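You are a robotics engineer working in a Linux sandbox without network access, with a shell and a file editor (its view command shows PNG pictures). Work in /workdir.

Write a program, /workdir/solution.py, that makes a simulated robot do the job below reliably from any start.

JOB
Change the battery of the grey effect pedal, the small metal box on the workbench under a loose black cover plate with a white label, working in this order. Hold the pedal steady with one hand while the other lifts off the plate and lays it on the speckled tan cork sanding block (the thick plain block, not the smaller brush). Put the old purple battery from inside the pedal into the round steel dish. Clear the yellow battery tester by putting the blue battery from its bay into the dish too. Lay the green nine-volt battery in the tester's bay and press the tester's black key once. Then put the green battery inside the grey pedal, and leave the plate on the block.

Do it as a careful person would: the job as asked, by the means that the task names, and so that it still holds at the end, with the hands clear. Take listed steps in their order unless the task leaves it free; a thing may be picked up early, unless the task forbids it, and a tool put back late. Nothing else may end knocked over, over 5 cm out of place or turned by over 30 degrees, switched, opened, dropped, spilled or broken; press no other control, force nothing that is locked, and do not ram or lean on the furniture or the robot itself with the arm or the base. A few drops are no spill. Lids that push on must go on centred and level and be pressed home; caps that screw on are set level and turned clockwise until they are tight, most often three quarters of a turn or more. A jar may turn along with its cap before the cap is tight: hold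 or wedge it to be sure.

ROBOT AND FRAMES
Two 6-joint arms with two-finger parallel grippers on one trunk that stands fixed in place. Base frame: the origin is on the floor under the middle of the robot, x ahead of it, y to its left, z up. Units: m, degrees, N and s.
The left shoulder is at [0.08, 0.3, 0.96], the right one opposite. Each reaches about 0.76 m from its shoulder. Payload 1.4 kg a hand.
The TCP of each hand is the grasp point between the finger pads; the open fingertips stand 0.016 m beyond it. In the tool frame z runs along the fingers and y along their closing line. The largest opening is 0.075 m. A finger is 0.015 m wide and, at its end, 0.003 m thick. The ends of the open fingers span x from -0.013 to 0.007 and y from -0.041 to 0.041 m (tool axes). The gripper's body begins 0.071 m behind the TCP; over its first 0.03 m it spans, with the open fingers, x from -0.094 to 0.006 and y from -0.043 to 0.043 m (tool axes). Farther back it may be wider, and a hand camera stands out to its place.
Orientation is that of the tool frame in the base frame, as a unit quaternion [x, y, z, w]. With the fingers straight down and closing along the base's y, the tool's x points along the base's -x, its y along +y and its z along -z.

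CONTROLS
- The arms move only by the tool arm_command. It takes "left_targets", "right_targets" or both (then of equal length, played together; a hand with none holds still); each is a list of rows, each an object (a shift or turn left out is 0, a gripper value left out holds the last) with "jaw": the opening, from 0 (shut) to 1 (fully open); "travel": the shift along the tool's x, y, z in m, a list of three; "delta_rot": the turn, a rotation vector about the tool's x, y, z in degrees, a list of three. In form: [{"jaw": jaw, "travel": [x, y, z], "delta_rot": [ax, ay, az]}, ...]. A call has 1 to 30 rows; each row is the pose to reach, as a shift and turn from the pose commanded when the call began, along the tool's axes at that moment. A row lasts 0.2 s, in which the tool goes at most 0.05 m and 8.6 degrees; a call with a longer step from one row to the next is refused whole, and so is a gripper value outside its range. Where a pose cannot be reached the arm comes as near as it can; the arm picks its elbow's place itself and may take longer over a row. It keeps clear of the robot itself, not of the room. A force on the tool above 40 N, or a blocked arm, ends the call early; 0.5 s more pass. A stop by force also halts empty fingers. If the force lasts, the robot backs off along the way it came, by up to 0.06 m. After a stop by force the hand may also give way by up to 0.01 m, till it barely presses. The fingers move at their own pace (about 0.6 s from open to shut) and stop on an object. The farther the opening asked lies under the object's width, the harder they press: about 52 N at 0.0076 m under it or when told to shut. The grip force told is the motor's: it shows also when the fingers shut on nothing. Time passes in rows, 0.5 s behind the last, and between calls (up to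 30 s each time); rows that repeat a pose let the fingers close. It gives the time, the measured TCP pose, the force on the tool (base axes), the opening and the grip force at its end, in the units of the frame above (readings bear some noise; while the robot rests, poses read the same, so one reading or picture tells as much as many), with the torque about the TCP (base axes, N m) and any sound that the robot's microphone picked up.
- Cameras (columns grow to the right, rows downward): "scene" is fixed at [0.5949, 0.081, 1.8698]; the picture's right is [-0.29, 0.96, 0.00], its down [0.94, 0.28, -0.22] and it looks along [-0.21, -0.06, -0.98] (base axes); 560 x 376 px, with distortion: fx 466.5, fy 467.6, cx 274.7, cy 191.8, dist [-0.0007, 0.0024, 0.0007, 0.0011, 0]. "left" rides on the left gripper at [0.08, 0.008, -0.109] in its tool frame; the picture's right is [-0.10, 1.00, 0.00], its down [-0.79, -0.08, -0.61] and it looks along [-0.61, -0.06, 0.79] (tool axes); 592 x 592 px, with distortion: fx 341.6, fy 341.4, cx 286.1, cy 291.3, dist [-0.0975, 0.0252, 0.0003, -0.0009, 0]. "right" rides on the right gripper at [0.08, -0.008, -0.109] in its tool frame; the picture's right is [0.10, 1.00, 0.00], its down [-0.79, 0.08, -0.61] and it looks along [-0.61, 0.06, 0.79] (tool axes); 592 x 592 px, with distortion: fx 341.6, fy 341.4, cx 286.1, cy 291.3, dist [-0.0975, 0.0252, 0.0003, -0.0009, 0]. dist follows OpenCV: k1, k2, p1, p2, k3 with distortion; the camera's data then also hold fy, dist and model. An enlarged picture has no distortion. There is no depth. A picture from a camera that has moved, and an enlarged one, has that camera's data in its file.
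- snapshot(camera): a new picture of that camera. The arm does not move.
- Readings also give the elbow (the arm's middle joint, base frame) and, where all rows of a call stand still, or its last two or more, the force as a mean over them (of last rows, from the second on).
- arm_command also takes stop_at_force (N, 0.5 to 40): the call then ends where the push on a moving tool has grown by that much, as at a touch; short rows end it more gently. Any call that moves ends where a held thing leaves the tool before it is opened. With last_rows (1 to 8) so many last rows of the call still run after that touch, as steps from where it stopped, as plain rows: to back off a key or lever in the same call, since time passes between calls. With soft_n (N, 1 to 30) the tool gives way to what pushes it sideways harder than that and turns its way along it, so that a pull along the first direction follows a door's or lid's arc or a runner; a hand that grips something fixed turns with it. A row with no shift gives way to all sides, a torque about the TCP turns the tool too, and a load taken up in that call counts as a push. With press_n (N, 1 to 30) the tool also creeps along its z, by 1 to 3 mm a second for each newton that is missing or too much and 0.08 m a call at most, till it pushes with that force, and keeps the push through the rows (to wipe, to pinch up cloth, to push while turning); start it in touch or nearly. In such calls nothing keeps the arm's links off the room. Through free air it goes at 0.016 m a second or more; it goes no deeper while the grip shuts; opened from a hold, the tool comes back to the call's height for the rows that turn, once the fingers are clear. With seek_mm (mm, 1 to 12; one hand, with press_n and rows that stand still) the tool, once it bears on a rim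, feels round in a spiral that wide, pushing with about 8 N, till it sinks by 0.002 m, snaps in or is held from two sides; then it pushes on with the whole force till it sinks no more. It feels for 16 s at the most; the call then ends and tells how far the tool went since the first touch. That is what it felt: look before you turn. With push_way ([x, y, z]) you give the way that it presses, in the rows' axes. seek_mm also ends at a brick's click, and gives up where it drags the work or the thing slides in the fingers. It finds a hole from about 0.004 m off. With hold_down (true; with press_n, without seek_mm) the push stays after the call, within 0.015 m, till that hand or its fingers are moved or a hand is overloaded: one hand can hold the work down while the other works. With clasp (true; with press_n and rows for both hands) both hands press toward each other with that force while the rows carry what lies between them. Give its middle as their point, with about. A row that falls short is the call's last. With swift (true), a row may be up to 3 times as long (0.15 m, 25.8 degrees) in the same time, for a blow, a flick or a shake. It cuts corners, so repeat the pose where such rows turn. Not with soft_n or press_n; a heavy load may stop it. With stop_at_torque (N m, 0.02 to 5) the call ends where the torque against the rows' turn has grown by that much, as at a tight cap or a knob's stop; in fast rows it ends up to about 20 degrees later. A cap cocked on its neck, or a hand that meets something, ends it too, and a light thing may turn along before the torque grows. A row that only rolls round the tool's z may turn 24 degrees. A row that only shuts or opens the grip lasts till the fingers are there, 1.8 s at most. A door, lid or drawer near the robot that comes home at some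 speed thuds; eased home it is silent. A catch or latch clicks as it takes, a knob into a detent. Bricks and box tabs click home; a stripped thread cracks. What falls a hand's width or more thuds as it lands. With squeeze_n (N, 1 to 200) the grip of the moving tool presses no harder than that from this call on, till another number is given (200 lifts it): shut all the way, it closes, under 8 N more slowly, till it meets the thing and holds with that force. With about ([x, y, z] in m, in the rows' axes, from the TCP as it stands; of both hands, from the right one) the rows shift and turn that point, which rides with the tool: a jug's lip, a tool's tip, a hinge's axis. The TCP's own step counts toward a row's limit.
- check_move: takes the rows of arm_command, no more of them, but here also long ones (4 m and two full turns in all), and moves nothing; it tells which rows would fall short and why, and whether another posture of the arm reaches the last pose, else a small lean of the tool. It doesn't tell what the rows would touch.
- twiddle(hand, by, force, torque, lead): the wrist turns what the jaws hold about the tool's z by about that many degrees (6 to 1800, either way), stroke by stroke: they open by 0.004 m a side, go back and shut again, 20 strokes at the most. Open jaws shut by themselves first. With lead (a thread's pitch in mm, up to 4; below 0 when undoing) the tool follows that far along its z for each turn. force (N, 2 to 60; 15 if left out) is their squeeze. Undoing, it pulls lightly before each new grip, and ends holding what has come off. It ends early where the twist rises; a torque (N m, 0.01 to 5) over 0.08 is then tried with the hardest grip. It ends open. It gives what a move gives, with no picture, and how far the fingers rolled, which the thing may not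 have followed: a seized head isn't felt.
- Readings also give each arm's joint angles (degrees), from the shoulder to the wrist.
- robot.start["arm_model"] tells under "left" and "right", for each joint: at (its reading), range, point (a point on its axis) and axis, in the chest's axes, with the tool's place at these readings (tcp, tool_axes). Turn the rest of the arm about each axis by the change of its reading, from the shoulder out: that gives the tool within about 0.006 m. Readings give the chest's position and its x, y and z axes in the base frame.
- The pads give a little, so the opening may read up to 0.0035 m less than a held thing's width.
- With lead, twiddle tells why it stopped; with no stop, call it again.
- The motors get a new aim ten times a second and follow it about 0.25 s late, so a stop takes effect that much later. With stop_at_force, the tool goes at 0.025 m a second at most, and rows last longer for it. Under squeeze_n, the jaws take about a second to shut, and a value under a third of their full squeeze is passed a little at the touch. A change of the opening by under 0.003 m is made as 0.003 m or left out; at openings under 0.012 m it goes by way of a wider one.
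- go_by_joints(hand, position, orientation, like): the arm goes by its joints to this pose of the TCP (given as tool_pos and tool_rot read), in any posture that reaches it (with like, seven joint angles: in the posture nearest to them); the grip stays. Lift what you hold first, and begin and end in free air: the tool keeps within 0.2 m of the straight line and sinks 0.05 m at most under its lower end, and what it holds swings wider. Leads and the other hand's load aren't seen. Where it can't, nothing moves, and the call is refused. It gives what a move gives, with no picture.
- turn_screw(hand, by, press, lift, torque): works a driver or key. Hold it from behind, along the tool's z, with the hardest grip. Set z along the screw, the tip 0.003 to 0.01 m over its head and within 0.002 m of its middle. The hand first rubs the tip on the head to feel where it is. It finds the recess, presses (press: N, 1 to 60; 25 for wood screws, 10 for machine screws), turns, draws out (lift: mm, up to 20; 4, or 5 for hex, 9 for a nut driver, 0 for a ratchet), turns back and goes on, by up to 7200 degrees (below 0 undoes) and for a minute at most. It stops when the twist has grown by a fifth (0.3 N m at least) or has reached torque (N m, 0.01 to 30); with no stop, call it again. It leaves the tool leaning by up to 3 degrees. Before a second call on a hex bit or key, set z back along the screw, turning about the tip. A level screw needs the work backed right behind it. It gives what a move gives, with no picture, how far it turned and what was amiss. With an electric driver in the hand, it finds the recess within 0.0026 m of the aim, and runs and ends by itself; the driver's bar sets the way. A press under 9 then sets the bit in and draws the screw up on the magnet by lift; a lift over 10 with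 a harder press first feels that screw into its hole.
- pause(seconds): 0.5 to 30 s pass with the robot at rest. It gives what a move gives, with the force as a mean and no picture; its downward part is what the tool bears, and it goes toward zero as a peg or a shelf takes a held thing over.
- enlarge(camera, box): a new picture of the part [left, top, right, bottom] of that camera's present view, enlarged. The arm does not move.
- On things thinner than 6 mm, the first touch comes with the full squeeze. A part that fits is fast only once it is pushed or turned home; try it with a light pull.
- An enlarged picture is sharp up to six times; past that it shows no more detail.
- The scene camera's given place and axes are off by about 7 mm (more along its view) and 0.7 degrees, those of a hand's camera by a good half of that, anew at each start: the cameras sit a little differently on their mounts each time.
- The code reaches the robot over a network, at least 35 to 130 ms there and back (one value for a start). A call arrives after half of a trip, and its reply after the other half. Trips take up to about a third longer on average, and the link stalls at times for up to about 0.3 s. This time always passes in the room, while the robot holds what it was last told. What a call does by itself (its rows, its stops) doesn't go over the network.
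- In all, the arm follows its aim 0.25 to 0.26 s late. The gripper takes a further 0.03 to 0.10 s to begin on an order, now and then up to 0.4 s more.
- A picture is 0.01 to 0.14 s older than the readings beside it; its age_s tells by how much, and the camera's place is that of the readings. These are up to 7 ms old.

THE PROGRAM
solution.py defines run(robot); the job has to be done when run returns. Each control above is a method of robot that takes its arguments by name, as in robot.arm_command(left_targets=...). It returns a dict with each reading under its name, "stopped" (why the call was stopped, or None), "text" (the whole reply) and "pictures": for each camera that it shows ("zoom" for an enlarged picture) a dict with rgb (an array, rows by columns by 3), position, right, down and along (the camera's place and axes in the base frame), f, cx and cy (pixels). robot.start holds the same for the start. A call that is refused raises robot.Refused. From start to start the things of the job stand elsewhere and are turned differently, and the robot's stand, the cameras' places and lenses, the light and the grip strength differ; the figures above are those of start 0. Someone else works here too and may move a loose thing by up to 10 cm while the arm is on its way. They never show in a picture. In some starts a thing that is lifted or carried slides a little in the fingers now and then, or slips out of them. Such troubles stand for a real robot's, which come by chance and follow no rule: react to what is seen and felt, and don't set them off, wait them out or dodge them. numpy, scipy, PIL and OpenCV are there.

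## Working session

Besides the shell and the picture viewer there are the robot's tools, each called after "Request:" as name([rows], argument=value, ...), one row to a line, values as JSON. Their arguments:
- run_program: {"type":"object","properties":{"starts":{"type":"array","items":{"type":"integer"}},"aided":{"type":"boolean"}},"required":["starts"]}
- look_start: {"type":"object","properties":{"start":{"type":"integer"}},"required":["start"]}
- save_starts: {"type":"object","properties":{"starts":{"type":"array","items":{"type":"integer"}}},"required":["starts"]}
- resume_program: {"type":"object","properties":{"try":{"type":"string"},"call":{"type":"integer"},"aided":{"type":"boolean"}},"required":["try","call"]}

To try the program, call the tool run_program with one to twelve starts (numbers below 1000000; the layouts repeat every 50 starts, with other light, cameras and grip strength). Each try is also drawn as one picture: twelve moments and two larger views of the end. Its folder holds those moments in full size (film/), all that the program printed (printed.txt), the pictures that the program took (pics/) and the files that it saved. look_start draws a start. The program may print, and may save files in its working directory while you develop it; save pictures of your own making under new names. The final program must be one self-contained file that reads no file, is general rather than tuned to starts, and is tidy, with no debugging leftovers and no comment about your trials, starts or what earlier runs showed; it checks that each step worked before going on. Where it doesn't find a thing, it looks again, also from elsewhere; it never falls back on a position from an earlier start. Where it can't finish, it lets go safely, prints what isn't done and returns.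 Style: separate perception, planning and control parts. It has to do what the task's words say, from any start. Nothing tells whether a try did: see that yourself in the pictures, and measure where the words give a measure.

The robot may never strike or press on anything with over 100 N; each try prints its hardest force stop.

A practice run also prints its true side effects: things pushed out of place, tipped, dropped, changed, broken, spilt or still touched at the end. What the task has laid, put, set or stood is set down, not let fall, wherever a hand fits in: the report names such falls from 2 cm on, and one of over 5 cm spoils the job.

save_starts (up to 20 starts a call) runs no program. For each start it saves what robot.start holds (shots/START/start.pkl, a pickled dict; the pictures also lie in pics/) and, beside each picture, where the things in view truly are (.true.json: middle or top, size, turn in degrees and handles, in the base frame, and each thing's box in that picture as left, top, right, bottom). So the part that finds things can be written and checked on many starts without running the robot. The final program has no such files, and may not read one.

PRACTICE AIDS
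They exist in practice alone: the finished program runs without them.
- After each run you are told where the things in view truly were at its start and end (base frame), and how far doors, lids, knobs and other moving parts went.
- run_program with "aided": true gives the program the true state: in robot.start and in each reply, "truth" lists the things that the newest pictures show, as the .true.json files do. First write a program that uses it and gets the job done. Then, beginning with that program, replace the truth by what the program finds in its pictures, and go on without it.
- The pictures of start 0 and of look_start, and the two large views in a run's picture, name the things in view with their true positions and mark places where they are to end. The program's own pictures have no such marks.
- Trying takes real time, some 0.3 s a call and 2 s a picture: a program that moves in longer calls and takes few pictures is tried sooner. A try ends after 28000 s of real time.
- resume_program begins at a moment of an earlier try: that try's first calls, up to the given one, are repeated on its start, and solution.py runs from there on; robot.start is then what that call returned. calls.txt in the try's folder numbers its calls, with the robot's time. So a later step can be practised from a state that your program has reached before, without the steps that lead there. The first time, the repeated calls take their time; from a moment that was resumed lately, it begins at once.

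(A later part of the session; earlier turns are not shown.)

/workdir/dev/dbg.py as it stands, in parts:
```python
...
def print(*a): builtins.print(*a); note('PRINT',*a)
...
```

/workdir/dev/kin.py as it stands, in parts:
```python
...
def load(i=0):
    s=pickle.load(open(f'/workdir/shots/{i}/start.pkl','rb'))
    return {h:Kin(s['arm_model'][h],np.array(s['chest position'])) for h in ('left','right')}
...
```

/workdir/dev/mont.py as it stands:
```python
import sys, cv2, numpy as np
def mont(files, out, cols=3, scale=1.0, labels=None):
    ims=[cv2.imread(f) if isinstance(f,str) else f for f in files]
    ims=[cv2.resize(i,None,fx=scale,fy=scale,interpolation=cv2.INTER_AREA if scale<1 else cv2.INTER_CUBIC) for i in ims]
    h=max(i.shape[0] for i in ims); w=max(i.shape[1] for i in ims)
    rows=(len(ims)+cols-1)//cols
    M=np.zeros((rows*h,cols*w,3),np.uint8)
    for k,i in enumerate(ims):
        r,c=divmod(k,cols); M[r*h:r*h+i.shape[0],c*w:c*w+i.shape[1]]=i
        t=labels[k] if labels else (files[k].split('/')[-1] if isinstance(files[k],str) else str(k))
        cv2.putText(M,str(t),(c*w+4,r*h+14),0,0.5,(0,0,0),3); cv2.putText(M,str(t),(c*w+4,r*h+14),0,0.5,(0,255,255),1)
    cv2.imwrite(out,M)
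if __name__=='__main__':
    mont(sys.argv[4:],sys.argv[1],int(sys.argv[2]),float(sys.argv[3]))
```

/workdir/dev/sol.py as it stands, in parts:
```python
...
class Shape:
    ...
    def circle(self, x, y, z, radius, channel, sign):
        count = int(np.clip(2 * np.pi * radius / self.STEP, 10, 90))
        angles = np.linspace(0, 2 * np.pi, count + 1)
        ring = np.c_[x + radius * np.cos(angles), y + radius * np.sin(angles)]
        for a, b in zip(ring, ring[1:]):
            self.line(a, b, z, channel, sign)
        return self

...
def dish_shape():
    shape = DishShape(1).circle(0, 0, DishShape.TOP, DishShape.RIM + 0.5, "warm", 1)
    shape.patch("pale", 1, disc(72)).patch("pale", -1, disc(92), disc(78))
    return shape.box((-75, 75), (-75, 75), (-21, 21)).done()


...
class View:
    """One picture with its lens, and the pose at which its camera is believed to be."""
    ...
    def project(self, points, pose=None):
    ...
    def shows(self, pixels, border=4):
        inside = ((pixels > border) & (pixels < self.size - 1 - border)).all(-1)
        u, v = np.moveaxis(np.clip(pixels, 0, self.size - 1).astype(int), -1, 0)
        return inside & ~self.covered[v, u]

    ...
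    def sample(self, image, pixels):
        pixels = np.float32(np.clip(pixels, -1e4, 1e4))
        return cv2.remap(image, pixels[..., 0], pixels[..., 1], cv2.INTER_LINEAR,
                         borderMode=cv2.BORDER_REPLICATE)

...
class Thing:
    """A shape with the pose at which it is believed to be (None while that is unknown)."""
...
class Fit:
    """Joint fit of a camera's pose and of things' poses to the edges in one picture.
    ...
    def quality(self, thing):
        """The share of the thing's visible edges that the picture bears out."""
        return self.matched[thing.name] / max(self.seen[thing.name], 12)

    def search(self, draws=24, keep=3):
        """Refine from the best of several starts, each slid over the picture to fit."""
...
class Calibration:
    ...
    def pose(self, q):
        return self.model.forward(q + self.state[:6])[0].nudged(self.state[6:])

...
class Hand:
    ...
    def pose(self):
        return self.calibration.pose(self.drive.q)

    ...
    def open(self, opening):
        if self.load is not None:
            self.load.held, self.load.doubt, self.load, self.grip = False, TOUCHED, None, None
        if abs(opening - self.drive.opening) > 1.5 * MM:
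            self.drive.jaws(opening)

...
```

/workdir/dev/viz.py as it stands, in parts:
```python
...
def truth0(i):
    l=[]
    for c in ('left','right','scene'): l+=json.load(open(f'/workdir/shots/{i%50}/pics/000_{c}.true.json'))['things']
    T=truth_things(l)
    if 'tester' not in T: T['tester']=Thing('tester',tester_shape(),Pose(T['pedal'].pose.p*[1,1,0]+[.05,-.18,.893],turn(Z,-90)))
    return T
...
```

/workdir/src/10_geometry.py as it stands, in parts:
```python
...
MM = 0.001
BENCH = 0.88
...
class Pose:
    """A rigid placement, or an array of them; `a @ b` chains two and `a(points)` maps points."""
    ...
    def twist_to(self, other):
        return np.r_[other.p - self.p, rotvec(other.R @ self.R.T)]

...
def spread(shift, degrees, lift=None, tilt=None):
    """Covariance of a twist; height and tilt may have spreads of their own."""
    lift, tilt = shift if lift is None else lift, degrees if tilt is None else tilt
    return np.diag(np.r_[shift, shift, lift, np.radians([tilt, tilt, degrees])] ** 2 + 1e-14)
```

```bash
cd /workdir; sed -e 's/ \(left\|right\) joints allow.*\]//' runs/010_start0/trace.txt | sed -n '300,400p' | cut -c1-300; ls runs/010_start0 | tr '\n' ' '; ls runs/010_start0/pics | head -5
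```

```text
   #198 t=337 left rows=2  [ 274.   350.9 1073.4] w=30.2 g=0 F= [ 0.   0.1 -1.7]
   #199 t=338 right rows=2  [ 549.1 -129.   952.5] w=56.0 g=0 F= [-0.8 -1.6 -2.6]
INSPECT green battery
   #200 t=340 right rows=5  [ 530.6 -130.4 1008.5] w=56.0 g=0 F= [-6.5 -2.1 -2.9]
  look #201 right 0.7s corr [-0.2  2.2  0.1  0.4  0.3  0.2] ped 0.88/167 e[-1.6 -6.   1.7]0 | tes 0.89/220 e[-1.3 -6.2  3.3]1 | gre 0.88/39 e[-0.6 -6.8  4.1]0
 plan 0.1s right green battery cost 4.81 at [ 545.7 -132.   926. ] yaw 1 pitch 45 roll 0 open 56 -> pedal [516.4  21.  905.7]
 approach right green battery cost 4.81 at [ 545.7 -132.   926. ] yaw 1 pitch 45 roll 0 open 56
   #202 t=342 right rows=6  [ 550.  -127.9  951.6] w=56.0 g=0 F= [5.4 1.9 0.7]
  look #203 right 1.5s corr [ 0.4 -2.1 -0.  -0.3 -0.2 -0.2] ped 0.84/77 e[-1.6 -5.6  1.8]1 | tes 0.75/220 e[-1.5 -6.   3.2]1 | gre? 0.05/43 e[-0.6 -6.8  4.1]0
   #204 t=345 right rows=3  [ 548.6 -127.1  928.8] w=56.0 g=0 F= [-3.8 -1.4 -0.7]
  look #205 right 0.7s corr [ 0.1  0.3  0.1 -0.1 -0.  -0. ] ped 0.74/77 e[-1.5 -5.8  1.9]1 | tes 0.74/183 e[-1.6 -6.   3.1]1 | gre? 0.23/25 e[-0.6 -6.8  4.1]0
  steer miss [ 0.4 -0.1  1.5  0.2] angle 0.2
   #206 t=347 right rows=3  [ 549.  -126.2  921.9] w=56.0 g=0 F= [0.2 0.2 3.4]
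  lowered; left over [-0.5 -0.5 -2.1]
   #207 t=348 right rows=1 jaw=0.0 [ 549.4 -126.3  921.5] w=43.8 g=37 F= [-4.2 -2.4  0.5]
   #208 t=349 right rows=3  [ 547.9 -127.2  935.1] w=43.8 g=36 F= [ 0.9 -0.6 -3.6]
  look #209 right 0.5s corr [ 0.1  0.8 -0.8 -0.   0.  -0.1] ped 0.84/80 e[-1.6 -5.8  2. ]1 | tes 0.79/104 e[-1.6 -5.5  3.1]1 | gre* 0.92/33 e[ 2.9 -4.7  2.1]1
     grip [10.  -1.  22.8] yaw 1 pitch 44 roll -0 load tilt [ 0.6 -1.4]
 approach right pedal cost 2.49 at [536.2  23.6 929.6] yaw 4 pitch 45 roll 0 open 52
   #210 t=353 right rows=12  [538.6  27.2 975.4] w=43.8 g=37 F= [5.3 4.4 2. ]
  look #211 right 1.2s corr [-0.7 -0.7 -2.8 -0.1  0.3 -0.1] pla 0.87/24 e[-1.6 -8.1  0.7]-0 | ped 0.73/207 e[-1.4 -7.2  1.9]0 | tes 0.84/117 e[-1.6 -5.5  3.1]0 | dis 0.88/120 e[-1.  -5.5 -1. ] | pur? 0.17/22 e[ 71.9 191.4 -12. ]87 | blu? 0.05/44 e[-9.3 -7.2  6.5]-4 | gre* 0.80/33 e[ 1.9 -6.   1.2]1
     grip [ 9.4 -1.4 23.8] yaw 3 pitch 45 roll 1 load tilt [-1.   0.4]
   #212 t=356 right rows=2  [539.   27.5 970. ] w=43.8 g=36 F= [-1.1 -1.5  0.1]
  look #213 right 1.3s corr [ 0.3 -0.4  0.4  0.1 -0.   0. ] pla 0.83/22 e[-1.9 -8.   0.7]-0 | ped 0.88/170 e[-1.5 -7.2  1.9]0 | tes 0.84/117 e[-1.7 -5.5  3.1]0 | dis 0.86/120 e[-0.9 -5.3 -1. ] | pur? 0.16/18 e[ 71.9 191.4 -12. ]87 | blu? 0.04/42 e[-9.3 -7.2  6.5]-4 | gre* 0.77/33 e[ 2.5 -6.3  1. ]1
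     grip [ 9.5 -1.5 23.7] yaw 3 pitch 45 roll 1 load tilt [-0.6  0.4]
  steer miss [ 0.2 -0.  -4.1 -0.4] angle 0.6
   #214 t=358 right rows=2  [539.4  26.9 967.1] w=43.8 g=36 F= [-4.4 -4.8 -2.7]
   #215 t=359 right rows=2  [538.7  28.2 966.9] w=43.8 g=37 F= [-1.7 -1.2 -0.4]
  look #216 right 0.7s corr [-0.2 -0.  -0.  -0.   0.   0. ] pla 0.79/22 e[-1.9 -8.1  0.7]-0 | ped 0.88/171 e[-1.4 -7.3  1.9]0 | tes 0.82/117 e[-2.  -5.4  3. ]0 | dis 0.83/120 e[-0.5 -5.2 -1. ] | pur? 0.16/15 e[ 71.9 191.4 -12. ]87 | blu? 0.09/44 e[-9.3 -7.2  6.5]-4 | gre* 0.77/33 e[ 1.6 -6.7  0.9]1
     grip [ 9.6 -1.4 23.5] yaw 3 pitch 45 roll 1 load tilt [-0.5  0.3]
  steer miss [-0.7  0.8 -1.  -0.3] angle 0.5
   #217 t=363 right rows=12  [545.7  30.  943.5] w=43.8 g=36 F= [1.  2.  3.5]
  lowered; left over [ -6.   -2.6 -17.6]
   #218 t=364 right rows=1 jaw=52.0 [545.2  30.6 941.7] w=51.8 g=0 F= [3.7 3.5 2.8]
   #219 t=365 right rows=2  [545.1  31.7 951.4] w=51.8 g=0 F= [-1.3 -1.7 -1.2]
INSPECT green battery
   #220 t=367 right rows=7  [ 515.1   14.6 1000.1] w=51.8 g=0 F= [-0.8  0.5 -3.1]
  look #221 right 3.0s corr [-1.4  2.4  0.2  0.1 -0.1  0.1] pla 0.88/95 e[-1.3 -8.1  0.9]-0 | ped 0.92/207 e[-1.2 -7.4  1.8]0 | tes 0.81/99 e[-1.4 -6.3  3.1]-1 | dis 0.86/163 e[-0.8 -5.8 -1.1] | pur? 0.21/31 e[ 70.9 191.4 -12. ]87 | blu? 0.14/50 e[-9.3 -7.2  6.5]-4 | gre? 0.58/28 e[ 20.3   6.5 -15.5
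LOCATE green battery
   #222 t=374 right rows=19  [ 272.6 -336.2 1056.8] w=51.8 g=0 F= [3.  1.6 2.2]
  survey #223 2.2s pla 0.74/206 e[-1.3 -8.1  0.9]-0 | ped 0.94/233 e[-1.2 -7.4  1.8]0 | tes 0.81/198 e[-1.4 -6.3  3.1]-1 | dis 0.98/180 e[-0.8 -5.8 -1.1] | pur 0.79/28 e[ 70.9 191.4 -12. ]87 | blu 0.97/39 e[-9.3 -7.2  6.5]-4 | gre 0.51/41 e[ -2.9  -6.7 -15.5]178
   #224 t=381 right rows=18  [ 493.1    6.4 1027.1] w=51.8 g=0 F= [-2.  -1.5 -1.5]
  look #225 right 3.4s corr [ 0.8 -0.9  0.6 -0.  -0.1 -0.3] pla 0.91/124 e[-2.2 -7.7  1. ]-0 | ped 0.93/208 e[-1.7 -6.6  1.7]0 | tes 0.85/142 e[-0.7 -6.1  3. ]1 | dis 0.87/180 e[-1.7 -5.7 -1.1] | pur? 0.06/31 e[ 70.9 191.4 -12. ]87 | blu? 0.18/50 e[-9.3 -7.2  6.5]-4 | gre 0.89/19 e[ 18.9   3.6 -15.5
   #226 t=388 right rows=18  [ 271.4 -336.  1056.2] w=51.8 g=0 F= [2.  0.9 1.9]
  survey #227 1.1s pla 0.73/206 e[-2.2 -7.7  1. ]-0 | ped 0.94/235 e[-1.7 -6.6  1.7]0 | tes 0.81/198 e[-0.7 -6.1  3. ]1 | dis 0.98/180 e[-1.7 -5.7 -1.1] | pur 0.78/28 e[ 70.9 191.4 -12. ]87 | blu 0.97/39 e[-9.3 -7.2  6.5]-4 | gre? 0.48/43 e[ 18.9   3.6 -15.5]2
Traceback (most recent call last):
  File "solution.py", line 1904, in run
    try: Job(Spy(robot)).run()
         ~~~~~~~~~~~~~~~~~~~^^
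  File "solution.py", line 1826, in run
    self.move(scene.green, InPedal(scene, scene.pedal))
    ~~~~~~~~~^^^^^^^^^^^^^^^^^^^^^^^^^^^^^^^^^^^^^^^^^^
  File "solution.py", line 1861, in g
    t=time.process_time(); r=f(self,*a,**k)
                             ~^^^^^^^^^^^^^
  File "solution.py", line 1759, in move
    pick, stop = self.plan(thing, goal)
                 ~~~~~~~~~^^^^^^^^^^^^^
  File "solution.py", line 1861, in g
    t=time.process_time(); r=f(self,*a,**k)
                             ~^^^^^^^^^^^^^
  File "solution.py", line 1747, in plan
    raise Stuck(f"no hand can take the {thing.name} to the {goal.anchor.name}")
<run_path>.Stuck: no hand can take the green battery to the pedal

calls.txt film film.png pics printed.txt solution.py trace.txt v005_scene.jpg v008_left.jpg v012_right.jpg v015_left.jpg v018_right.jpg v021_right.jpg v023_right.jpg v027_left.jpg v029_left.jpg v031_left.jpg v033_left.jpg v037_left.jpg v039_left.jpg v041_left.jpg v046_left.jpg v051_left.jpg v054_right.jpg v056_scene.jpg v059_right.jpg v061_right.jpg v063_right.jpg v065_right.jpg v069_right.jpg v071_right.jpg v073_right.jpg v078_right.jpg v082_left.jpg v084_left.jpg v086_left.jpg v090_left.jpg v092_left.jpg v094_left.jpg v096_left.jpg v101_left.jpg v103_left.jpg v106_right.jpg v108_scene.jpg v110_left.jpg v113_right.jpg v115_right.jpg v117_scene.jpg v120_right.jpg v122_right.jpg v124_right.jpg v128_right.jpg v130_right.jpg v132_right.jpg v137_right.jpg v140_right.jpg v142_right.jpg v145_right.jpg v149_right.jpg v152_right.jpg v154_right.jpg v159_right.jpg v164_right.jpg v166_right.jpg v169_right.jpg v174_right.jpg v177_right.jpg v179_right.jpg v181_right.jpg v185_left.jpg v188_right.jpg v191_right.jpg v195_right.jpg v197_right.jpg v201_right.jpg v203_right.jpg v205_right.jpg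 v209_right.jpg v211_right.jpg v213_right.jpg v216_right.jpg v221_right.jpg v223_scene.jpg v225_right.jpg v227_scene.jpg 000_left.json
000_left.png
000_right.json
000_right.png
000_scene.json
```

```bash
cd /workdir; sed -e 's/ \(left\|right\) joints allow.*\]//' runs/010_start0/trace.txt | sed -n '/#76 /,/#108/p' | cut -c1-280; python3 dev/mont.py view/a.png 2 0.8 runs/010_start0/v046_left.jpg runs/010_start0/v110_left.jpg runs/010_start0/v191_right.jpg runs/010_start0/v071_right.jpg
```

```text
   #76 t=136 right rows=3  [ 453.3 -162.8  920.4] w=51.8 g=0 F= [ 0.6 -0.1 -2.5]
INSPECT purple battery
   #77 t=139 right rows=9  [ 456.2 -159.1  998.9] w=51.8 g=0 F= [-5.1 -2.6 -2.6]
  look #78 right 3.0s corr [ 1.2  0.8 -1.   0.2  0.3 -0.3] pla? 0.48/20 e[-0.  -9.5  0.5]1 | ped 0.88/233 e[-2.  -6.9  1. ]1 | tes 0.90/104 e[-3.6 -6.6  4.3]0 | pur 0.98/39 e[ -85.1 -193.8  -15.5]26 | blu? 0.20/48 e[93.9 34.  45.5]153 | gre 0.94/50 e[-0.6 -6.   0.9]0
 plan 0.2s left purple battery cost 0.64 at [ 457.9 -161.3  902.5] yaw -61 pitch 40 roll -0 open 40 -> dish [599.9 192.3 900.3]
   #79 t=144 left rows=1 jaw=40.0 [ 271.3  351.1 1060.6] w=40.0 g=0 F= [-0.3  0.4  0. ]
 approach left purple battery cost 0.64 at [ 457.9 -161.3  902.5] yaw -61 pitch 40 roll -0 open 40
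   #80 t=147 right rows=12  [ 269.8 -333.8 1056.3] w=51.8 g=0 F= [1.3 1.2 2.1]
   #81 t=153 left rows=26  [ 457.3 -156.9  969. ] w=40.0 g=0 F= [ 1.6 -0.5  1. ]
  look #82 left 0.5s corr [ 1.8  3.7 -4.4  0.2 -1.4  0. ] tes 0.85/173 e[-3.6 -5.6  4.2]-0 | pur 0.96/50 e[ -85.1 -195.4  -15.3]25 | blu? 0.28/39 e[93.9 34.  45.5]153
   #83 t=155 left rows=5  [ 457.2 -160.8  935. ] w=40.0 g=0 F= [ 1.1 -2.3  1.3]
  look #84 left 0.8s corr [-0.2  0.1  0.6 -0.1  0.1 -0.1] tes 0.78/210 e[-4.6 -4.5  4. ]0 | pur 0.97/50 e[ -85.2 -195.3  -15.2]25 | blu? 0.22/40 e[93.9 34.  45.5]153 | gre 0.98/28 e[ 0.6 -7.2  1. ]0
  steer miss [-1.5 -1.2 -8.  -0.6] angle 1.4
   #85 t=157 left rows=2  [ 455.9 -160.4  927.2] w=40.0 g=0 F= [-1.4  2.1 -0.7]
  look #86 left 0.9s corr [-0.2 -0.1 -0.1  0.   0.1 -0. ] tes 0.78/196 e[-4.8 -4.1  3.9]0 | pur 0.96/50 e[ -85.1 -195.3  -15.2]25 | blu? 0.30/41 e[93.9 34.  45.5]153 | gre 0.99/32 e[ 0.9 -7.4  1. ]-0
  steer miss [-0.1  0.  -0.2 -0.2] angle 0.3
   #87 t=159 left rows=5  [ 454.9 -160.1  906.3] w=40.0 g=0 F= [ 3.7 -4.7  1.8]
  lowered; left over [ 1.  -0.5  3.7]
   #88 t=160 left rows=1 jaw=0.0 [ 455.6 -160.9  906.8] w=25.2 g=35 F= [ 1.9 -1.7  0.9]
   #89 t=162 left rows=3  [ 455.1 -160.4  925.6] w=25.2 g=36 F= [-6.4  6.6 -2.9]
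  look #90 left 0.7s corr [ 0.2  0.1  0.5 -0.   0.  -0. ] tes 0.77/198 e[-5.  -4.1  3.9]0 | pur* 0.96/18 e[ -85.6 -195.     4.9]25 | blu? 0.24/41 e[94.9 34.  25.5]154 | gre 0.99/33 e[ 0.8 -7.5  1. ]-0
     grip [ 1.6  0.1 11.7] yaw -62 pitch 39 roll -0 load tilt [ 0.6 -0.5]
 approach left dish cost 0.44 at [595.3 222.2 903.9] yaw -0 pitch 31 roll 0 open 30
   #91 t=168 left rows=25  [595.6 226.7 957.1] w=25.2 g=35 F= [ 9.8 -1.7  1.5]
  look #92 left 0.8s corr [ 0.  -2.3  1.2  0.2  0.5 -0. ] dis 0.89/149 e[-0.1 -7.2 -0.7] | pur* 0.99/18 e[ 51.  192.2  38.6]87
     grip [ 1.4  0.2 11.7] yaw -0 pitch 30 roll 0 load tilt [-9.2  0.3]
   #93 t=170 left rows=2  [595.8 229.1 947.7] w=25.2 g=36 F= [ 3.9 -0.5  0.1]
  look #94 left 0.2s corr [ 0.2 -0.   0.4  0.   0.   0. ] dis 0.88/156 e[-0.2 -7.2 -0.8] | pur* 0.75/18 e[ 51.8 194.6  29. ]87
     grip [ 1.2  0.2 12.5] yaw -0 pitch 30 roll 0 load tilt [-10.    0.1]
  steer miss [1.2 1.9 6.3 0. ] angle 1.0
   #95 t=171 left rows=2  [598.7 229.3 952.9] w=25.2 g=35 F= [-3.8  0.3 -2.2]
  look #96 left 0.3s corr [-0.1  0.1  0.1  0.1 -0.1  0. ] dis 0.89/146 e[-0.1 -7.3 -0.8] | pur* 0.99/18 e[ 54.8 194.9  34.5]87
     grip [ 1.1  0.3 12.2] yaw -0 pitch 31 roll 0 load tilt [-8.5  0.1]
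  steer miss [ 0.7 -0.9  0.7  0. ] angle 0.1
   #97 t=175 left rows=12  [608.3 228.  917.2] w=25.2 g=35 F= [ 5.8 -1.5  3.2]
  lowered; left over [-10.5   2.1 -10.6]
   #98 t=176 left rows=1 jaw=30.0 [604.  228.9 914.8] w=30.2 g=0 F= [ 5.7 -1.1  2.7]
   #99 t=178 left rows=6  [606.  228.9 950.8] w=30.2 g=0 F= [-11.7   1.1  -3.2]
INSPECT purple battery
   #100 t=179 left rows=5  [582.5 231.  996.6] w=30.2 g=0 F= [-0.4  0.  -2.7]
  look #101 left 0.3s corr [-0.3  0.   0.2 -0.   0.1  0.1] dis 0.91/180 e[-0.5 -7.3 -0.8] | pur 0.79/50 e[ 71.8 191.8 -12.1]87
MOVE blue battery
INSPECT dish
   #102 t=181 left rows=3  [ 570.3  203.6 1002.4] w=30.2 g=0 F= [ 6.7 -1.8  1.8]
  look #103 left 0.4s corr [ 0.4  0.7  0.  -0.1  0.1  0.4] pla 0.93/21 e[-0.9 -9.3  0.5]1 | ped 0.91/49 e[-1.7 -7.1  1. ]0 | dis 0.85/180 e[-0.5 -8.2 -0.9] | pur 0.72/50 e[ 72.1 192.4 -12. ]87
INSPECT blue battery
   #104 t=185 left rows=14  [ 273.9  349.8 1063.4] w=30.2 g=0 F= [ 2.1 -0.8  2.3]
   #105 t=188 right rows=14  [ 524.  -126.1 1035.4] w=51.8 g=0 F= [-6.  -2.9 -3.9]
  look #106 right 1.9s corr [-1.6  0.9 -0.3  0.1  0.3 -0.1] ped 0.93/184 e[-2.1 -6.2  1. ]0 | tes 0.91/142 e[-4.1 -5.3  3.9]0 | blu? 0.23/50 e[ -56.1 -353.    31.5]92
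LOCATE blue battery
   #107 t=193 right rows=14  [ 270.7 -334.5 1057.4] w=51.8 g=0 F= [4.2 1.3 4.6]
  survey #108 2.3s pla 0.73/206 e[-0.9 -9.3  0.5]1 | ped 0.94/250 e[-2.1 -6.2  1. ]0 | tes 0.81/198 e[-4.1 -5.3  3.9]0 | dis 0.98/180 e[-0.5 -8.2 -0.9] | pur 0.98/39 e[ 72.1 192.4 -12. ]87 | blu 0.38/46 e[ 0.4 -8.5  6.5]1 | gre 0.95/39 e[ 0.8 -7.5  1. ]-0
```

View /workdir/view/a.png

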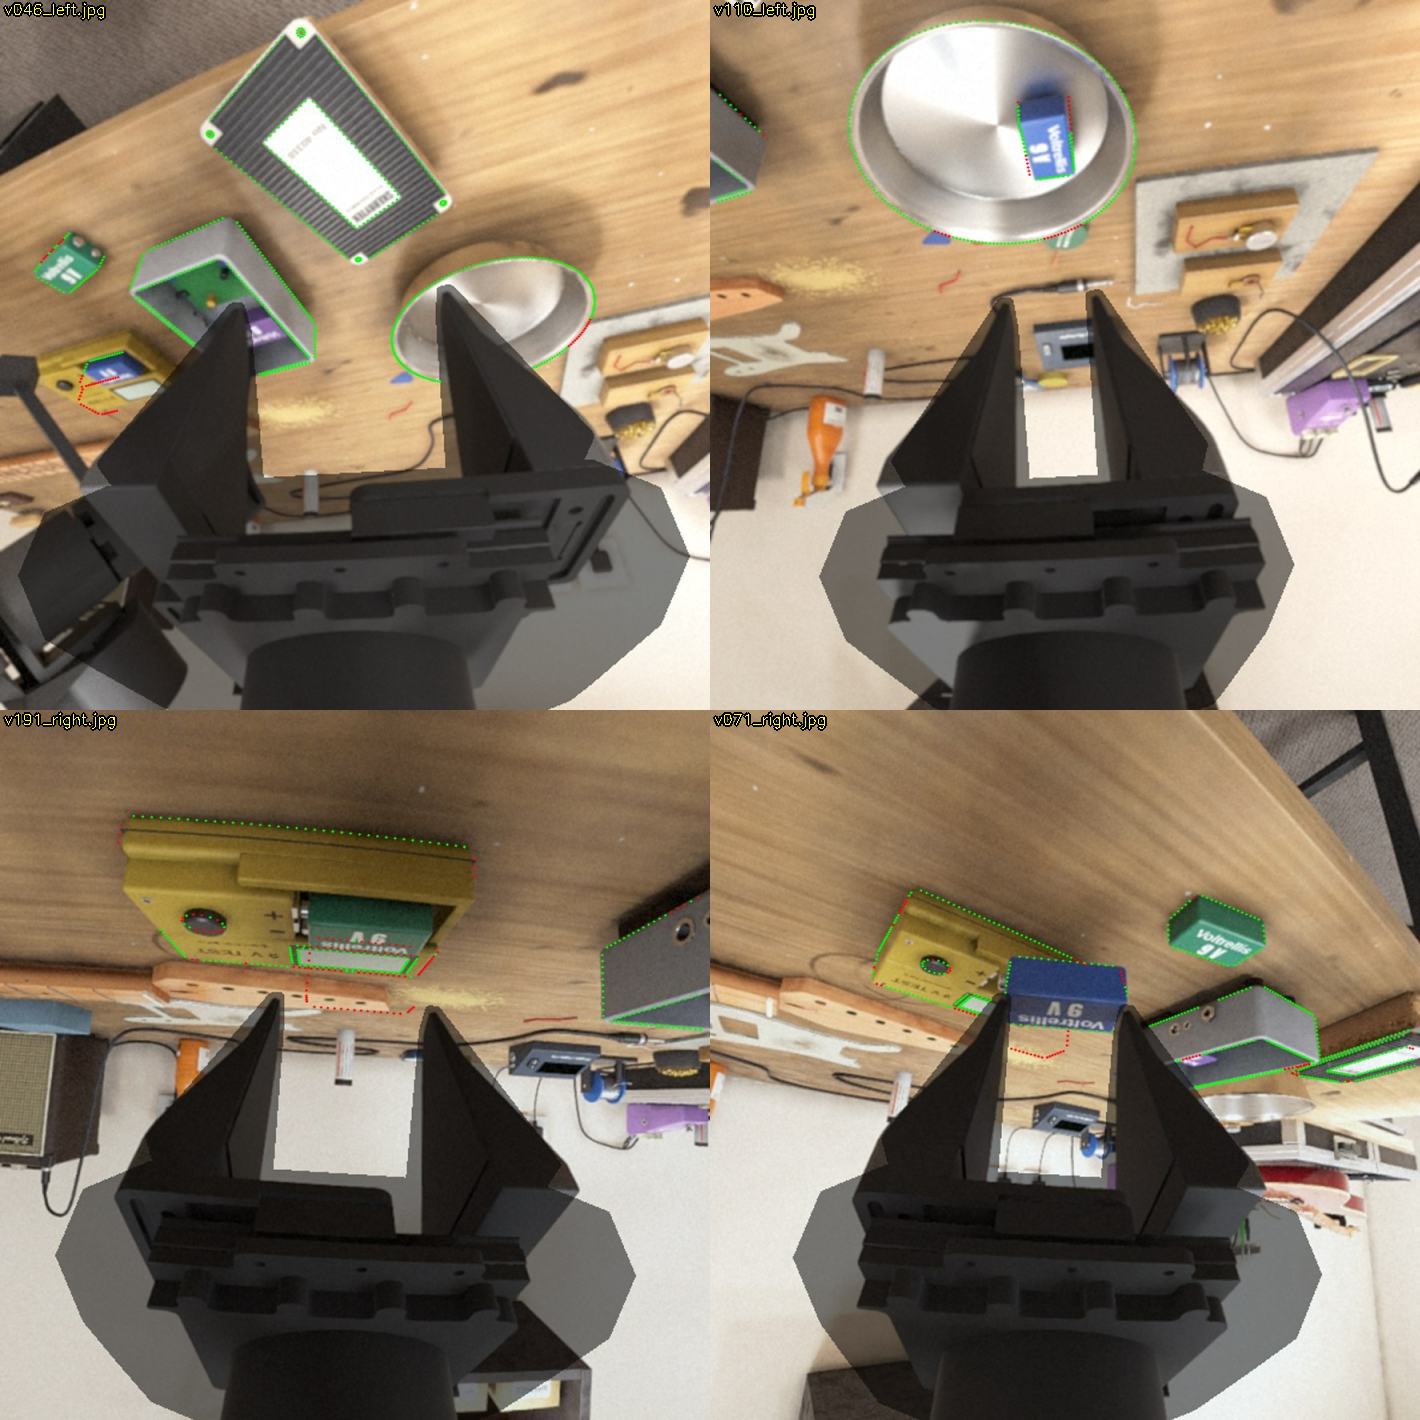

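```bash
cd /workdir; python3 - <<'E'
import json
for t in json.load(open('shots/0/pics/000_scene.true.json'))['things']:
    print({k:v for k,v in t.items() if k!='box'})
E
cat dev/util.py dev/log.py; cat runs/010_start0/printed.txt | tail -20 | cut -c1-400; cat runs/010_start0/pics/*110*json | head -50 | tr -d ' \n'; ls runs/010_start0/pics | wc -l
```

```text
{'name': 'grey effect pedal', 'centre': [0.52, 0.03, 0.904], 'size': [0.122, 0.074, 0.048], 'yaw': 0.0, 'tilt': 0, 'foot_top_z': [0.88, 0.928]}
{'name': 'pedal base plate', 'centre': [0.495, 0.036, 0.929], 'size': [0.12, 0.072, 0.003], 'yaw': 0.0, 'tilt': 0, 'foot_top_z': [0.928, 0.931]}
{'name': 'sanding block', 'centre': [0.441, 0.136, 0.895], 'size': [0.11, 0.062, 0.03], 'yaw': -158.0, 'tilt': 0, 'foot_top_z': [0.88, 0.91]}
{'name': 'old nine-volt battery', 'centre': [0.548, 0.029, 0.904], 'size': [0.048, 0.026, 0.017], 'yaw': -90.0, 'tilt': 0, 'foot_top_z': [0.896, 0.913]}
{'name': 'steel parts dish', 'centre': [0.6, 0.2, 0.901], 'size': [0.15, 0.146, 0.042], 'yaw': -90.0, 'tilt': 0, 'foot_top_z': [0.88, 0.922]}
{'name': 'blue nine-volt battery', 'centre': [0.552, -0.125, 0.902], 'size': [0.048, 0.026, 0.017], 'yaw': -90.0, 'tilt': 0, 'foot_top_z': [0.894, 0.911]}
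{'name': 'green nine-volt battery', 'centre': [0.449, -0.07, 0.888], 'size': [0.048, 0.026, 0.017], 'yaw': 104.0, 'tilt': 0, 'foot_top_z': [0.88, 0.897]}
{'name': 'tester bay', 'top': [0.552, -0.123, 0.894], 'size': [0.056, 0.034], 'yaw': -90.0}
{'name': 'battery test key', 'centre': [0.552, -0.185, 0.909], 'handles': [[0.552, -0.185, 0.911]], 'moves': 'slides', 'axis': [0.0, 0.0, -1.0], 'now': -0.0, 'shut_open': [0.0, 0.002]}
{'name': 'battery tester', 'centre': [0.57, -0.15, 0.893], 'size': [0.12, 0.08, 0.026], 'yaw': -90.0, 'tilt': 0, 'foot_top_z': [0.88, 0.906]}
{'name': 'grey pedal jack', 'centre': [0.496, -0.009, 0.902], 'moves': 'turns', 'axis': [0.0, -1.0, 0.0], 'pivot': [0.496, -0.007, 0.902], 'now': 0.0, 'shut_open': [0.0, 8.0]}
{'name': 'top bench drawer', 'centre': [0.585, -0.57, 0.76], 'handles': [[0.4, -0.58, 0.837]], 'moves': 'slides', 'axis': [-1.0, 0.0, 0.0], 'now': 0.0, 'shut_open': [0.0, 0.36]}
{'name': 'pot holding block', 'centre': [0.725, 0.355, 0.895], 'size': [0.09, 0.05, 0.018], 'yaw': -90.0, 'tilt': 0, 'foot_top_z': [0.886, 0.904]}
{'name': 'volume pot', 'centre': [0.725, 0.37, 0.903], 'size': [0.034, 0.025, 0.026], 'yaw': -90.0, 'tilt': 0, 'foot_top_z': [0.89, 0.916]}
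{'name': 'desoldering wick', 'centre': [0.741, 0.214, 0.884], 'size': [0.075, 0.04, 0.008], 'yaw': -20.0, 'tilt': 0, 'foot_top_z': [0.88, 0.888]}
{'name': 'red plectrum', 'centre': [0.714, 0.145, 0.881], 'size': [0.022, 0.026, 0.001], 'yaw': -60.0, 'tilt': 0, 'foot_top_z': [0.88, 0.881]}
import numpy as np, cv2, pickle
from mont import mont
def loadlog(d):
    L=pickle.load(open(d+'/log.pkl','rb'))
    last={}
    for n,k,r in L:
        for kk,v in last.items(): r.setdefault(kk,v)
        last={kk:v for kk,v in r.items() if kk.startswith(('left_','right_','chest','arm_model'))}
        for p in r.get('pictures',{}).values(): p['rgb']=cv2.imdecode(p['rgb'],1)[:,:,::-1].copy()
    return L
def proj(p,P):
    d=np.asarray(P,float)-p['position']; z=d@p['along']; x=d@p['right']/z; y=d@p['down']/z
    if 'dist' in p:
        k1,k2,p1,p2,k3=p['dist']; r=x*x+y*y; g=1+k1*r+k2*r*r+k3*r**3
        x,y=x*g+2*p1*x*y+p2*(r+2*x*x),y*g+p1*(r+2*y*y)+2*p2*x*y
    return np.stack([p['cx']+p['f']*x,p['cy']+p.get('fy',p['f'])*y],-1)
def ortho(p,c,z,hw,hh,res=0.0002,yaw=0,grid=True):
    "picture: right = object's x, up = object's y"
    xs=np.arange(-hw,hw,res); ys=-np.arange(-hh,hh,res); X,Y=np.meshgrid(xs,ys)
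    a=np.radians(yaw)
    P=np.stack([c[0]+X*np.cos(a)-Y*np.sin(a),c[1]+X*np.sin(a)+Y*np.cos(a),0*X+z],-1); uv=proj(p,P).astype(np.float32)
    im=cv2.remap(p['rgb'][:,:,::-1].copy(),uv[...,0],uv[...,1],cv2.INTER_CUBIC)
    if grid:
        for k in range(-20,21):
            u=int(round((k*0.01+hw)/res)); v=int(round((hh-k*0.01)/res))
            cv2.line(im,(u,0),(u,10),(0,0,255),1); cv2.putText(im,str(k*10),(u-10,24),0,0.4,(0,0,255),1)
            cv2.line(im,(0,v),(10,v),(0,0,255),1); cv2.putText(im,str(k*10),(12,v+4),0,0.4,(0,0,255),1)
    return im
import pickle
class Log:
    def __init__(s,robot):
        s.r=robot; s.start=robot.start; s.Refused=robot.Refused; s.log=[('start',{},s.strip(robot.start))]; s.last=dict(robot.start)
    def strip(s,r):
        r=dict(r); r['pictures']={c:{k:(cv2.imencode('.jpg',v[:,:,::-1],[1,97,cv2.IMWRITE_JPEG_SAMPLING_FACTOR,cv2.IMWRITE_JPEG_SAMPLING_FACTOR_444])[1] if k=='rgb' else v) for k,v in p.items()} for c,p in r.get('pictures',{}).items()}
        return r
    def __getattr__(s,n):
        def f(**k):
            r=getattr(s.r,n)(**k); s.log.append((n,k,s.strip(r))); s.last.update(r); return r
        return f
    def save(s): pickle.dump(s.log,open('log.pkl','wb'))
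the green battery is not where it was; trying again
the green battery is not where it was; trying again
e(); r=f(self,*a,**k)
                             ~^^^^^^^^^^^^^
  File "solution.py", line 1759, in move
    pick, stop = self.plan(thing, goal)
                 ~~~~~~~~~^^^^^^^^^^^^^
  File "solution.py", line 1861, in g
    t=time.process_time(); r=f(self,*a,**k)
                             ~^^^^^^^^^^^^^
  File "solution.py", line 1747, in plan
    raise Stuck(f"no hand can take the {thing.name} to the {goal.anchor.name}")
<run_path>.Stuck: no hand can take the green battery to the pedal

real time 356
166cat: 'runs/010_start0/pics/*110*json': No such file or directory
```

```bash
cd /workdir; cat dev/t14.py; cat > dev/t15.py <<'E'
from viz import *
np.set_printoptions(suppress=True,precision=2,linewidth=200)
for i in range(40):
    S=pickle.load(open(f'/workdir/shots/{i}/start.pkl','rb')); T=truth0(i)
    out=[]
    for cam in ('scene','left','right'):
        v=View(S['pictures'][cam])
        g=np.array([(x,y,BENCH) for x in np.arange(0.40,0.7,0.005) for y in np.arange(-0.45,0.45,0.005)])
        px=v.project(g); ok=v.shows(px)
        c=v.rgb[px[ok,1].astype(int),px[ok,0].astype(int)]
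        c=c[c.mean(1)>50]
        r=np.median(c/c[:,1:2],0); out.append(f'{cam} wood L{np.median(c[:,1]):.0f} {r[0]:.2f} {r[2]:.2f}')
    print(i,' | '.join(out))
E
cd dev; python3 t15.py
```

```text
from viz import *
import time
np.set_printoptions(suppress=True,linewidth=200,precision=2)
def one(i):
    s=pickle.load(open(f'shots/{i}/start.pkl','rb')); v=View(s['pictures']['scene']); TT=truth0(i); o=[]; t0=time.time(); off=None; found=[]
    for n in('plate','tester','block','dish','green','blue'):
        T=TT[n]; sp=Overhead(v,v.pose,T.pose.p[2]+T.shape.extent[2]).spots(T.shape); R=[]
        for sc,x,y,yaw in sp:
            if sc<.25: continue
            c=T.at(Pose((x,y,T.pose.p[2]),turn(Z,yaw))); f=Fit(v,spread(0,0),[(c,spread(.004,6,0,0))],found).search(draws=6,keep=2)
            R.append((sc*f.quality(c),sc,f.quality(c),f.pose_of(c)))
        if not R: o.append(n+' --- !'); continue
        R.sort(key=lambda r:-r[0]); _,sc,q,p=R[0]; found.append(T.at(p))
        if off is None: off=p.p-T.pose.p
        d=np.linalg.norm(p.p-T.pose.p-off); dy=wrap(p.yaw-T.pose.yaw,T.shape.period)
        other=[r for r in R if np.linalg.norm(r[3].p-p.p)>.02 or abs(wrap(r[3].yaw-p.yaw,T.shape.period))>20]
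        o.append(f"{n[:2]} {sc:.2f} {q:.2f}/"+(f"{other[0][1]:.2f} {other[0][2]:.2f}" if other else ' '*9)+f" {d*1e3:2.0f} {dy:3.0f}"+('!' if d>.015 or abs(dy)>15 else ' '))
    return f'{i:2d} '+'|'.join(o)
import multiprocessing as mp
cv2.setNumThreads(1)
for l in mp.Pool(2).map(one,range(40)): print(l)
0 scene wood L156 1.23 0.73 | left wood L110 1.05 0.96 | right wood L109 1.03 0.96
1 scene wood L170 1.21 0.74 | left wood L108 1.08 0.92 | right wood L109 1.11 0.87
2 scene wood L150 1.26 0.69 | left wood L83 1.04 0.93 | right wood L95 1.06 0.91
3 scene wood L152 1.17 0.81 | left wood L103 0.97 1.03 | right wood L86 1.00 0.99
4 scene wood L131 1.27 0.69 | left wood L109 1.03 0.96 | right wood L82 1.08 0.94
5 scene wood L145 1.28 0.69 | left wood L74 1.06 0.92 | right wood L83 1.08 0.92
6 scene wood L149 1.21 0.76 | left wood L130 1.03 0.99 | right wood L90 1.07 0.96
7 scene wood L148 1.32 0.67 | left wood L106 1.09 0.94 | right wood L96 1.10 0.92
8 scene wood L135 1.28 0.67 | left wood L88 1.13 0.91 | right wood L80 1.15 0.88
9 scene wood L122 1.25 0.70 | left wood L88 1.02 1.00 | right wood L75 1.03 0.97
10 scene wood L164 1.20 0.71 | left wood L111 1.16 0.88 | right wood L111 1.05 0.92
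11 scene wood L156 1.25 0.73 | left wood L105 1.02 0.98 | right wood L103 1.02 0.96
12 scene wood L126 1.41 0.69 | left wood L86 1.03 1.01 | right wood L75 1.05 0.98
13 scene wood L156 1.19 0.75 | left wood L128 1.06 0.93 | right wood L112 1.29 0.69
14 scene wood L149 1.26 0.70 | left wood L119 1.07 0.93 | right wood L90 1.10 0.90
15 scene wood L149 1.22 0.71 | left wood L107 1.03 0.97 | right wood L105 1.06 0.92
16 scene wood L150 1.25 0.72 | left wood L87 1.04 0.95 | right wood L86 1.05 0.94
17 scene wood L131 1.26 0.71 | left wood L109 1.01 0.97 | right wood L79 1.07 0.93
18 scene wood L134 1.22 0.73 | left wood L89 1.05 0.95 | right wood L82 1.08 0.93
19 scene wood L169 1.27 0.67 | left wood L131 1.16 0.82 | right wood L118 1.26 0.63
20 scene wood L166 1.22 0.75 | left wood L144 1.06 0.93 | right wood L112 1.17 0.73
21 scene wood L171 1.23 0.71 | left wood L142 1.09 0.86 | right wood L122 1.25 0.67
22 scene wood L143 1.28 0.70 | left wood L82 1.01 1.01 | right wood L87 1.09 0.96
23 scene wood L160 1.26 0.73 | left wood L119 1.15 0.89 | right wood L112 1.23 0.70
24 scene wood L151 1.29 0.68 | left wood L99 1.05 0.91 | right wood L104 1.04 0.95
25 scene wood L157 1.25 0.74 | left wood L139 1.03 0.99 | right wood L96 1.04 0.98
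26 scene wood L137 1.32 0.66 | left wood L105 1.08 0.95 | right wood L88 1.06 0.95
27 scene wood L138 1.26 0.73 | left wood L84 1.05 1.00 | right wood L79 1.03 1.01
28 scene wood L158 1.28 0.70 | left wood L96 1.05 0.95 | right wood L77 1.07 0.92
29 scene wood L144 1.29 0.67 | left wood L96 1.04 0.94 | right wood L87 1.06 0.90
30 scene wood L138 1.21 0.74 | left wood L108 1.03 1.00 | right wood L113 1.00 0.99
31 scene wood L127 1.27 0.71 | left wood L84 1.11 0.94 | right wood L88 1.16 0.90
32 scene wood L149 1.24 0.72 | left wood L109 1.04 0.97 | right wood L94 1.05 0.96
33 scene wood L126 1.26 0.74 | left wood L121 1.02 1.01 | right wood L95 1.10 0.96
34 scene wood L161 1.34 0.68 | left wood L107 1.05 0.97 | right wood L81 1.16 0.90
35 scene wood L131 1.30 0.68 | left wood L91 1.10 0.92 | right wood L94 1.08 0.93
36 scene wood L157 1.18 0.76 | left wood L106 1.06 0.93 | right wood L86 1.08 0.92
37 scene wood L167 1.16 0.83 | left wood L111 0.99 1.03 | right wood L109 1.02 0.99
38 scene wood L149 1.31 0.69 | left wood L89 1.10 0.91 | right wood L86 1.15 0.87
39 scene wood L147 1.08 0.84 | left wood L113 1.04 1.01 | right wood L84 1.03 1.00
```

```bash
cd /workdir; cat > dev/t16.py <<'E'
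from viz import *
np.set_printoptions(suppress=True,precision=0,linewidth=200)
def hs(c):
    h=cv2.cvtColor(np.float32(c)[None]/255,cv2.COLOR_RGB2HSV)[0]; return h
res=[]
for i in range(40):
    S=pickle.load(open(f'/workdir/shots/{i}/start.pkl','rb')); T=truth0(i); v=View(S['pictures']['scene'])
    f=Fit(v,spread(7*MM,.7),[(T[n],spread(0,0)) for n in('plate','tester','block','dish')]).search()
    o=[]
    for n in('blue','green','purple'):
        if n not in T: continue
        pts=np.array([(x,y,8.5) for x in np.arange(-20,19,2) for y in ((-10,-8,-6,-4,-2,0,2,4,6,8,10) if n!='purple' else (10,11))])*MM
        px=v.project(T[n].pose(pts),f.camera); c=v.sample(v.rgb,px[None])[0]; h=hs(c)
        k=h[:,1]>np.percentile(h[:,1],40)
        o.append(f"{n[0]} H{np.percentile(h[k,0],[10,50,90])} S{100*np.median(h[k,1]):.0f} V{255*np.median(h[k,2]):.0f}")
    print(i,' | '.join(o))
E
cd dev; python3 t16.py; ls ../runs/010_start0/pics | sed -n '7,30p' | tr '\n' ' '
```

```text
0 b H[221. 221. 223.] S54 V210 | g H[151. 157. 159.] S31 V198 | p H[263. 266. 268.] S31 V86
1 b H[222. 223. 224.] S49 V221 | g H[151. 156. 159.] S36 V184 | p H[269. 270. 272.] S31 V82
2 b H[222. 223. 224.] S36 V201 | g H[118. 139. 144.] S12 V220 | p H[276. 279. 282.] S23 V74
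3 b H[221. 221. 222.] S49 V213 | g H[158. 165. 167.] S31 V185 | p H[260. 261. 263.] S37 V58
4 b H[222. 223. 224.] S56 V174 | g H[148. 152. 155.] S41 V150 | p H[277. 280. 283.] S22 V72
5 b H[223. 224. 225.] S54 V155 | g H[143. 150. 152.] S38 V129 | p H[274. 276. 279.] S29 V61
6 b H[222. 222. 223.] S59 V203 | g H[158. 162. 165.] S42 V165 | p H[263. 264. 266.] S33 V75
7 b H[223. 224. 226.] S47 V175 | g H[133. 140. 147.] S33 V149 | p H[290. 299. 306.] S22 V61
8 b H[221. 222. 223.] S47 V166 | g H[131. 146. 150.] S38 V141 | p H[278. 282. 284.] S32 V48
9 b H[220. 221. 222.] S55 V165 | g H[152. 155. 158.] S33 V149 | p H[265. 270. 273.] S34 V60
10 b H[220. 221. 222.] S53 V207 | g H[150. 154. 156.] S38 V179 | p H[263. 265. 270.] S27 V88
11 b H[220. 221. 223.] S49 V205 | g H[140. 155. 159.] S26 V199 | p H[271. 272. 274.] S29 V82
12 b H[225. 227. 230.] S53 V171 | g H[140. 150. 155.] S39 V139 | p H[286. 291. 299.] S31 V59
13 b H[221. 222. 222.] S60 V184 | g H[160. 163. 165.] S39 V167 | p H[257. 259. 261.] S32 V76
14 b H[222. 223. 224.] S49 V187 | g H[134. 149. 152.] S34 V164 | p H[273. 278. 282.] S22 V70
15 b H[220. 221. 222.] S53 V175 | g H[142. 151. 155.] S35 V157 | p H[263. 274. 279.] S18 V73
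16 b H[222. 223. 224.] S54 V191 | g H[151. 156. 158.] S37 V164 | p H[268. 270. 273.] S33 V73
17 b H[222. 223. 223.] S44 V187 | g H[149. 154. 156.] S29 V144 | p H[268. 269. 271.] S40 V62
18 b H[222. 223. 224.] S53 V190 | g H[155. 163. 167.] S36 V143 | p H[257. 260. 261.] S34 V69
19 b H[222. 224. 226.] S40 V186 | g H[128. 141. 145.] S33 V170 | p H[287. 288. 291.] S27 V66
20 b H[221. 222. 223.] S52 V201 | g H[160. 162. 163.] S37 V187 | p H[263. 264. 266.] S33 V87
21 b H[221. 222. 223.] S52 V189 | g H[148. 152. 155.] S38 V165 | p H[270. 272. 274.] S32 V72
22 b H[222. 223. 224.] S57 V176 | g H[148. 155. 157.] S42 V152 | p H[271. 274. 278.] S28 V71
23 b H[223. 224. 226.] S54 V189 | g H[155. 160. 162.] S40 V160 | p H[268. 269. 272.] S35 V72
24 b H[222. 224. 225.] S48 V204 | g H[141. 147. 150.] S24 V205 | p H[274. 276. 278.] S32 V83
25 b H[222. 222. 224.] S50 V207 | g H[152. 158. 160.] S34 V189 | p H[271. 274. 276.] S31 V86
26 b H[223. 223. 224.] S52 V181 | g H[135. 151. 155.] S33 V147 | p H[274. 275. 277.] S42 V60
27 b H[222. 223. 224.] S55 V187 | g H[158. 163. 165.] S38 V145 | p H[260. 264. 266.] S35 V67
28 b H[222. 223. 225.] S48 V192 | g H[139. 147. 150.] S29 V178 | p H[275. 278. 280.] S26 V82
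29 b H[221. 222. 223.] S56 V178 | g H[142. 150. 154.] S39 V154 | p H[282. 292. 311.] S17 V56
30 b H[221. 222. 223.] S60 V192 | g H[155. 162. 164.] S47 V159 | p H[255. 257. 260.] S32 V76
31 b H[222. 223. 224.] S57 V178 | g H[152. 157. 158.] S33 V161 | p H[264. 267. 271.] S28 V65
32 b H[221. 222. 223.] S53 V187 | g H[147. 155. 157.] S37 V160 | p H[266. 269. 271.] S20 V73
33 b H[222. 222. 223.] S61 V179 | g H[155. 161. 163.] S41 V145 | p H[267. 269. 272.] S27 V65
34 b H[223. 225. 228.] S52 V193 | g H[140. 147. 153.] S39 V154 | p H[304. 315. 323.] S17 V88
35 b H[222. 223. 225.] S52 V170 | g H[145. 153. 155.] S46 V137 | p H[272. 274. 275.] S39 V55
36 b H[222. 223. 224.] S37 V207 | g H[149. 156. 157.] S34 V159 | p H[267. 267. 268.] S38 V68
37 b H[220. 222. 223.] S45 V235 | g H[163. 166. 169.] S30 V202 | p H[254. 255. 257.] S34 V72
38 b H[224. 225. 226.] S49 V191 | g H[135. 143. 146.] S26 V188 | p H[278. 281. 284.] S27 V69
39 b H[217. 220. 221.] S53 V225 | g H[174. 179. 183.] S34 V193 | p H[241. 245. 249.] S44 V69
006_scene.json 006_scene.png 009_zoom.json 009_zoom.png 010_left.json 010_left.png 014_zoom.json 014_zoom.png 015_right.json 015_right.png 019_left.json 019_left.png 023_right.json 023_right.png 026_right.json 026_right.png 029_right.json 029_right.png 034_left.json 034_left.png 036_left.json 036_left.png 039_left.json 039_left.png 
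```

```bash
cd /workdir; ls runs/010_start0/pics/*left.png | tr '\n' ' '; grep -n "snapshot" runs/010_start0/calls.txt | sed -n '30,40p'; cat runs/010_start0/pics/010_left.json | tr -d ' \n' | cut -c1-700
```

```text
runs/010_start0/pics/000_left.png runs/010_start0/pics/010_left.png runs/010_start0/pics/019_left.png runs/010_start0/pics/034_left.png runs/010_start0/pics/036_left.png runs/010_start0/pics/039_left.png runs/010_start0/pics/041_left.png runs/010_start0/pics/046_left.png runs/010_start0/pics/049_left.png runs/010_start0/pics/051_left.png runs/010_start0/pics/057_left.png runs/010_start0/pics/064_left.png runs/010_start0/pics/102_left.png runs/010_start0/pics/104_left.png runs/010_start0/pics/106_left.png runs/010_start0/pics/111_left.png runs/010_start0/pics/113_left.png runs/010_start0/pics/115_left.png runs/010_start0/pics/118_left.png runs/010_start0/pics/123_left.png runs/010_start0/pics/126_left.png runs/010_start0/pics/134_left.png runs/010_start0/pics/217_left.png 90:90 161.6 s snapshot
92:92 168.1 s snapshot
94:94 170.0 s snapshot
96:96 171.2 s snapshot
101:101 179.3 s snapshot
103:103 180.8 s snapshot
106:106 188.1 s snapshot
108:108 193.5 s snapshot
110:110 199.0 s snapshot
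113:113 208.2 s snapshot
115:115 210.4 s snapshot
{"position":[0.3084,0.147,1.1155],"right":[0.3761,0.9261,0.0299],"down":[0.4836,-0.2236,0.8462],"along":[0.7904,-0.3038,-0.532],"f":341.6,"cx":286.1,"cy":291.3,"fy":341.4,"dist":[-0.0975,0.0252,0.0003,-0.0009,0],"model":"radial","age_s":0.088}
```

```bash
cd /workdir; cat > dev/t17.py <<'E'
from viz import *
def load(p):
    d=json.load(open(p+'.json')); d['rgb']=cv2.imread(p+'.png')[:,:,::-1]; return View(d)
ims=[]
for n in ('064','126','115'):
    v=load(f'/workdir/runs/010_start0/pics/{n}_left'); d=Thing('dish',dish_shape(),Pose((.6,.2,.901)))
    f=Fit(v,spread(8*MM,1.5),[(d,spread(0,0))]).search(); print(f.quality(d),v.pose.twist_to(f.camera))
    im=cv2.resize(np.uint8(v.rgb[:,:,::-1]),None,fx=3,fy=3,interpolation=cv2.INTER_CUBIC)
    a=np.linspace(0,6.28,60); 
    for r,z,c in((75.5,21,(0,255,0)),(62,-7.5,(0,0,255)),(67,-7.5,(255,0,0))):
        px=v.project(d.pose(np.c_[r*np.cos(a),r*np.sin(a),0*a+z]*MM),f.camera)
        for p in px: cv2.circle(im,tuple(int(x) for x in (p+.5)*3),2,c,-1)
        if z==21: lo=np.maximum(px.min(0)*3-30,0).astype(int); hi=(px.max(0)*3+30).astype(int)
    cv2.imwrite(f'/workdir/view/d{n}.png',im[lo[1]:hi[1],lo[0]:hi[0]])
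E
cd dev; python3 t17.py; cd ..; python3 dev/mont.py view/a.png 2 0.8 view/d064.png view/d126.png view/d115.png
```

```text
0.8535520515461397 [-7.01433997e-03  5.52276433e-05  5.21197208e-03  3.45652710e-02
  2.75445171e-02 -1.87235007e-03]
0.8571750631963293 [-0.00636643  0.00179384  0.00460587  0.03311592  0.02939875  0.00151878]
0.8138952686934785 [-0.00795567 -0.00041737  0.00431119  0.03322207  0.03099688 -0.00378045]
```

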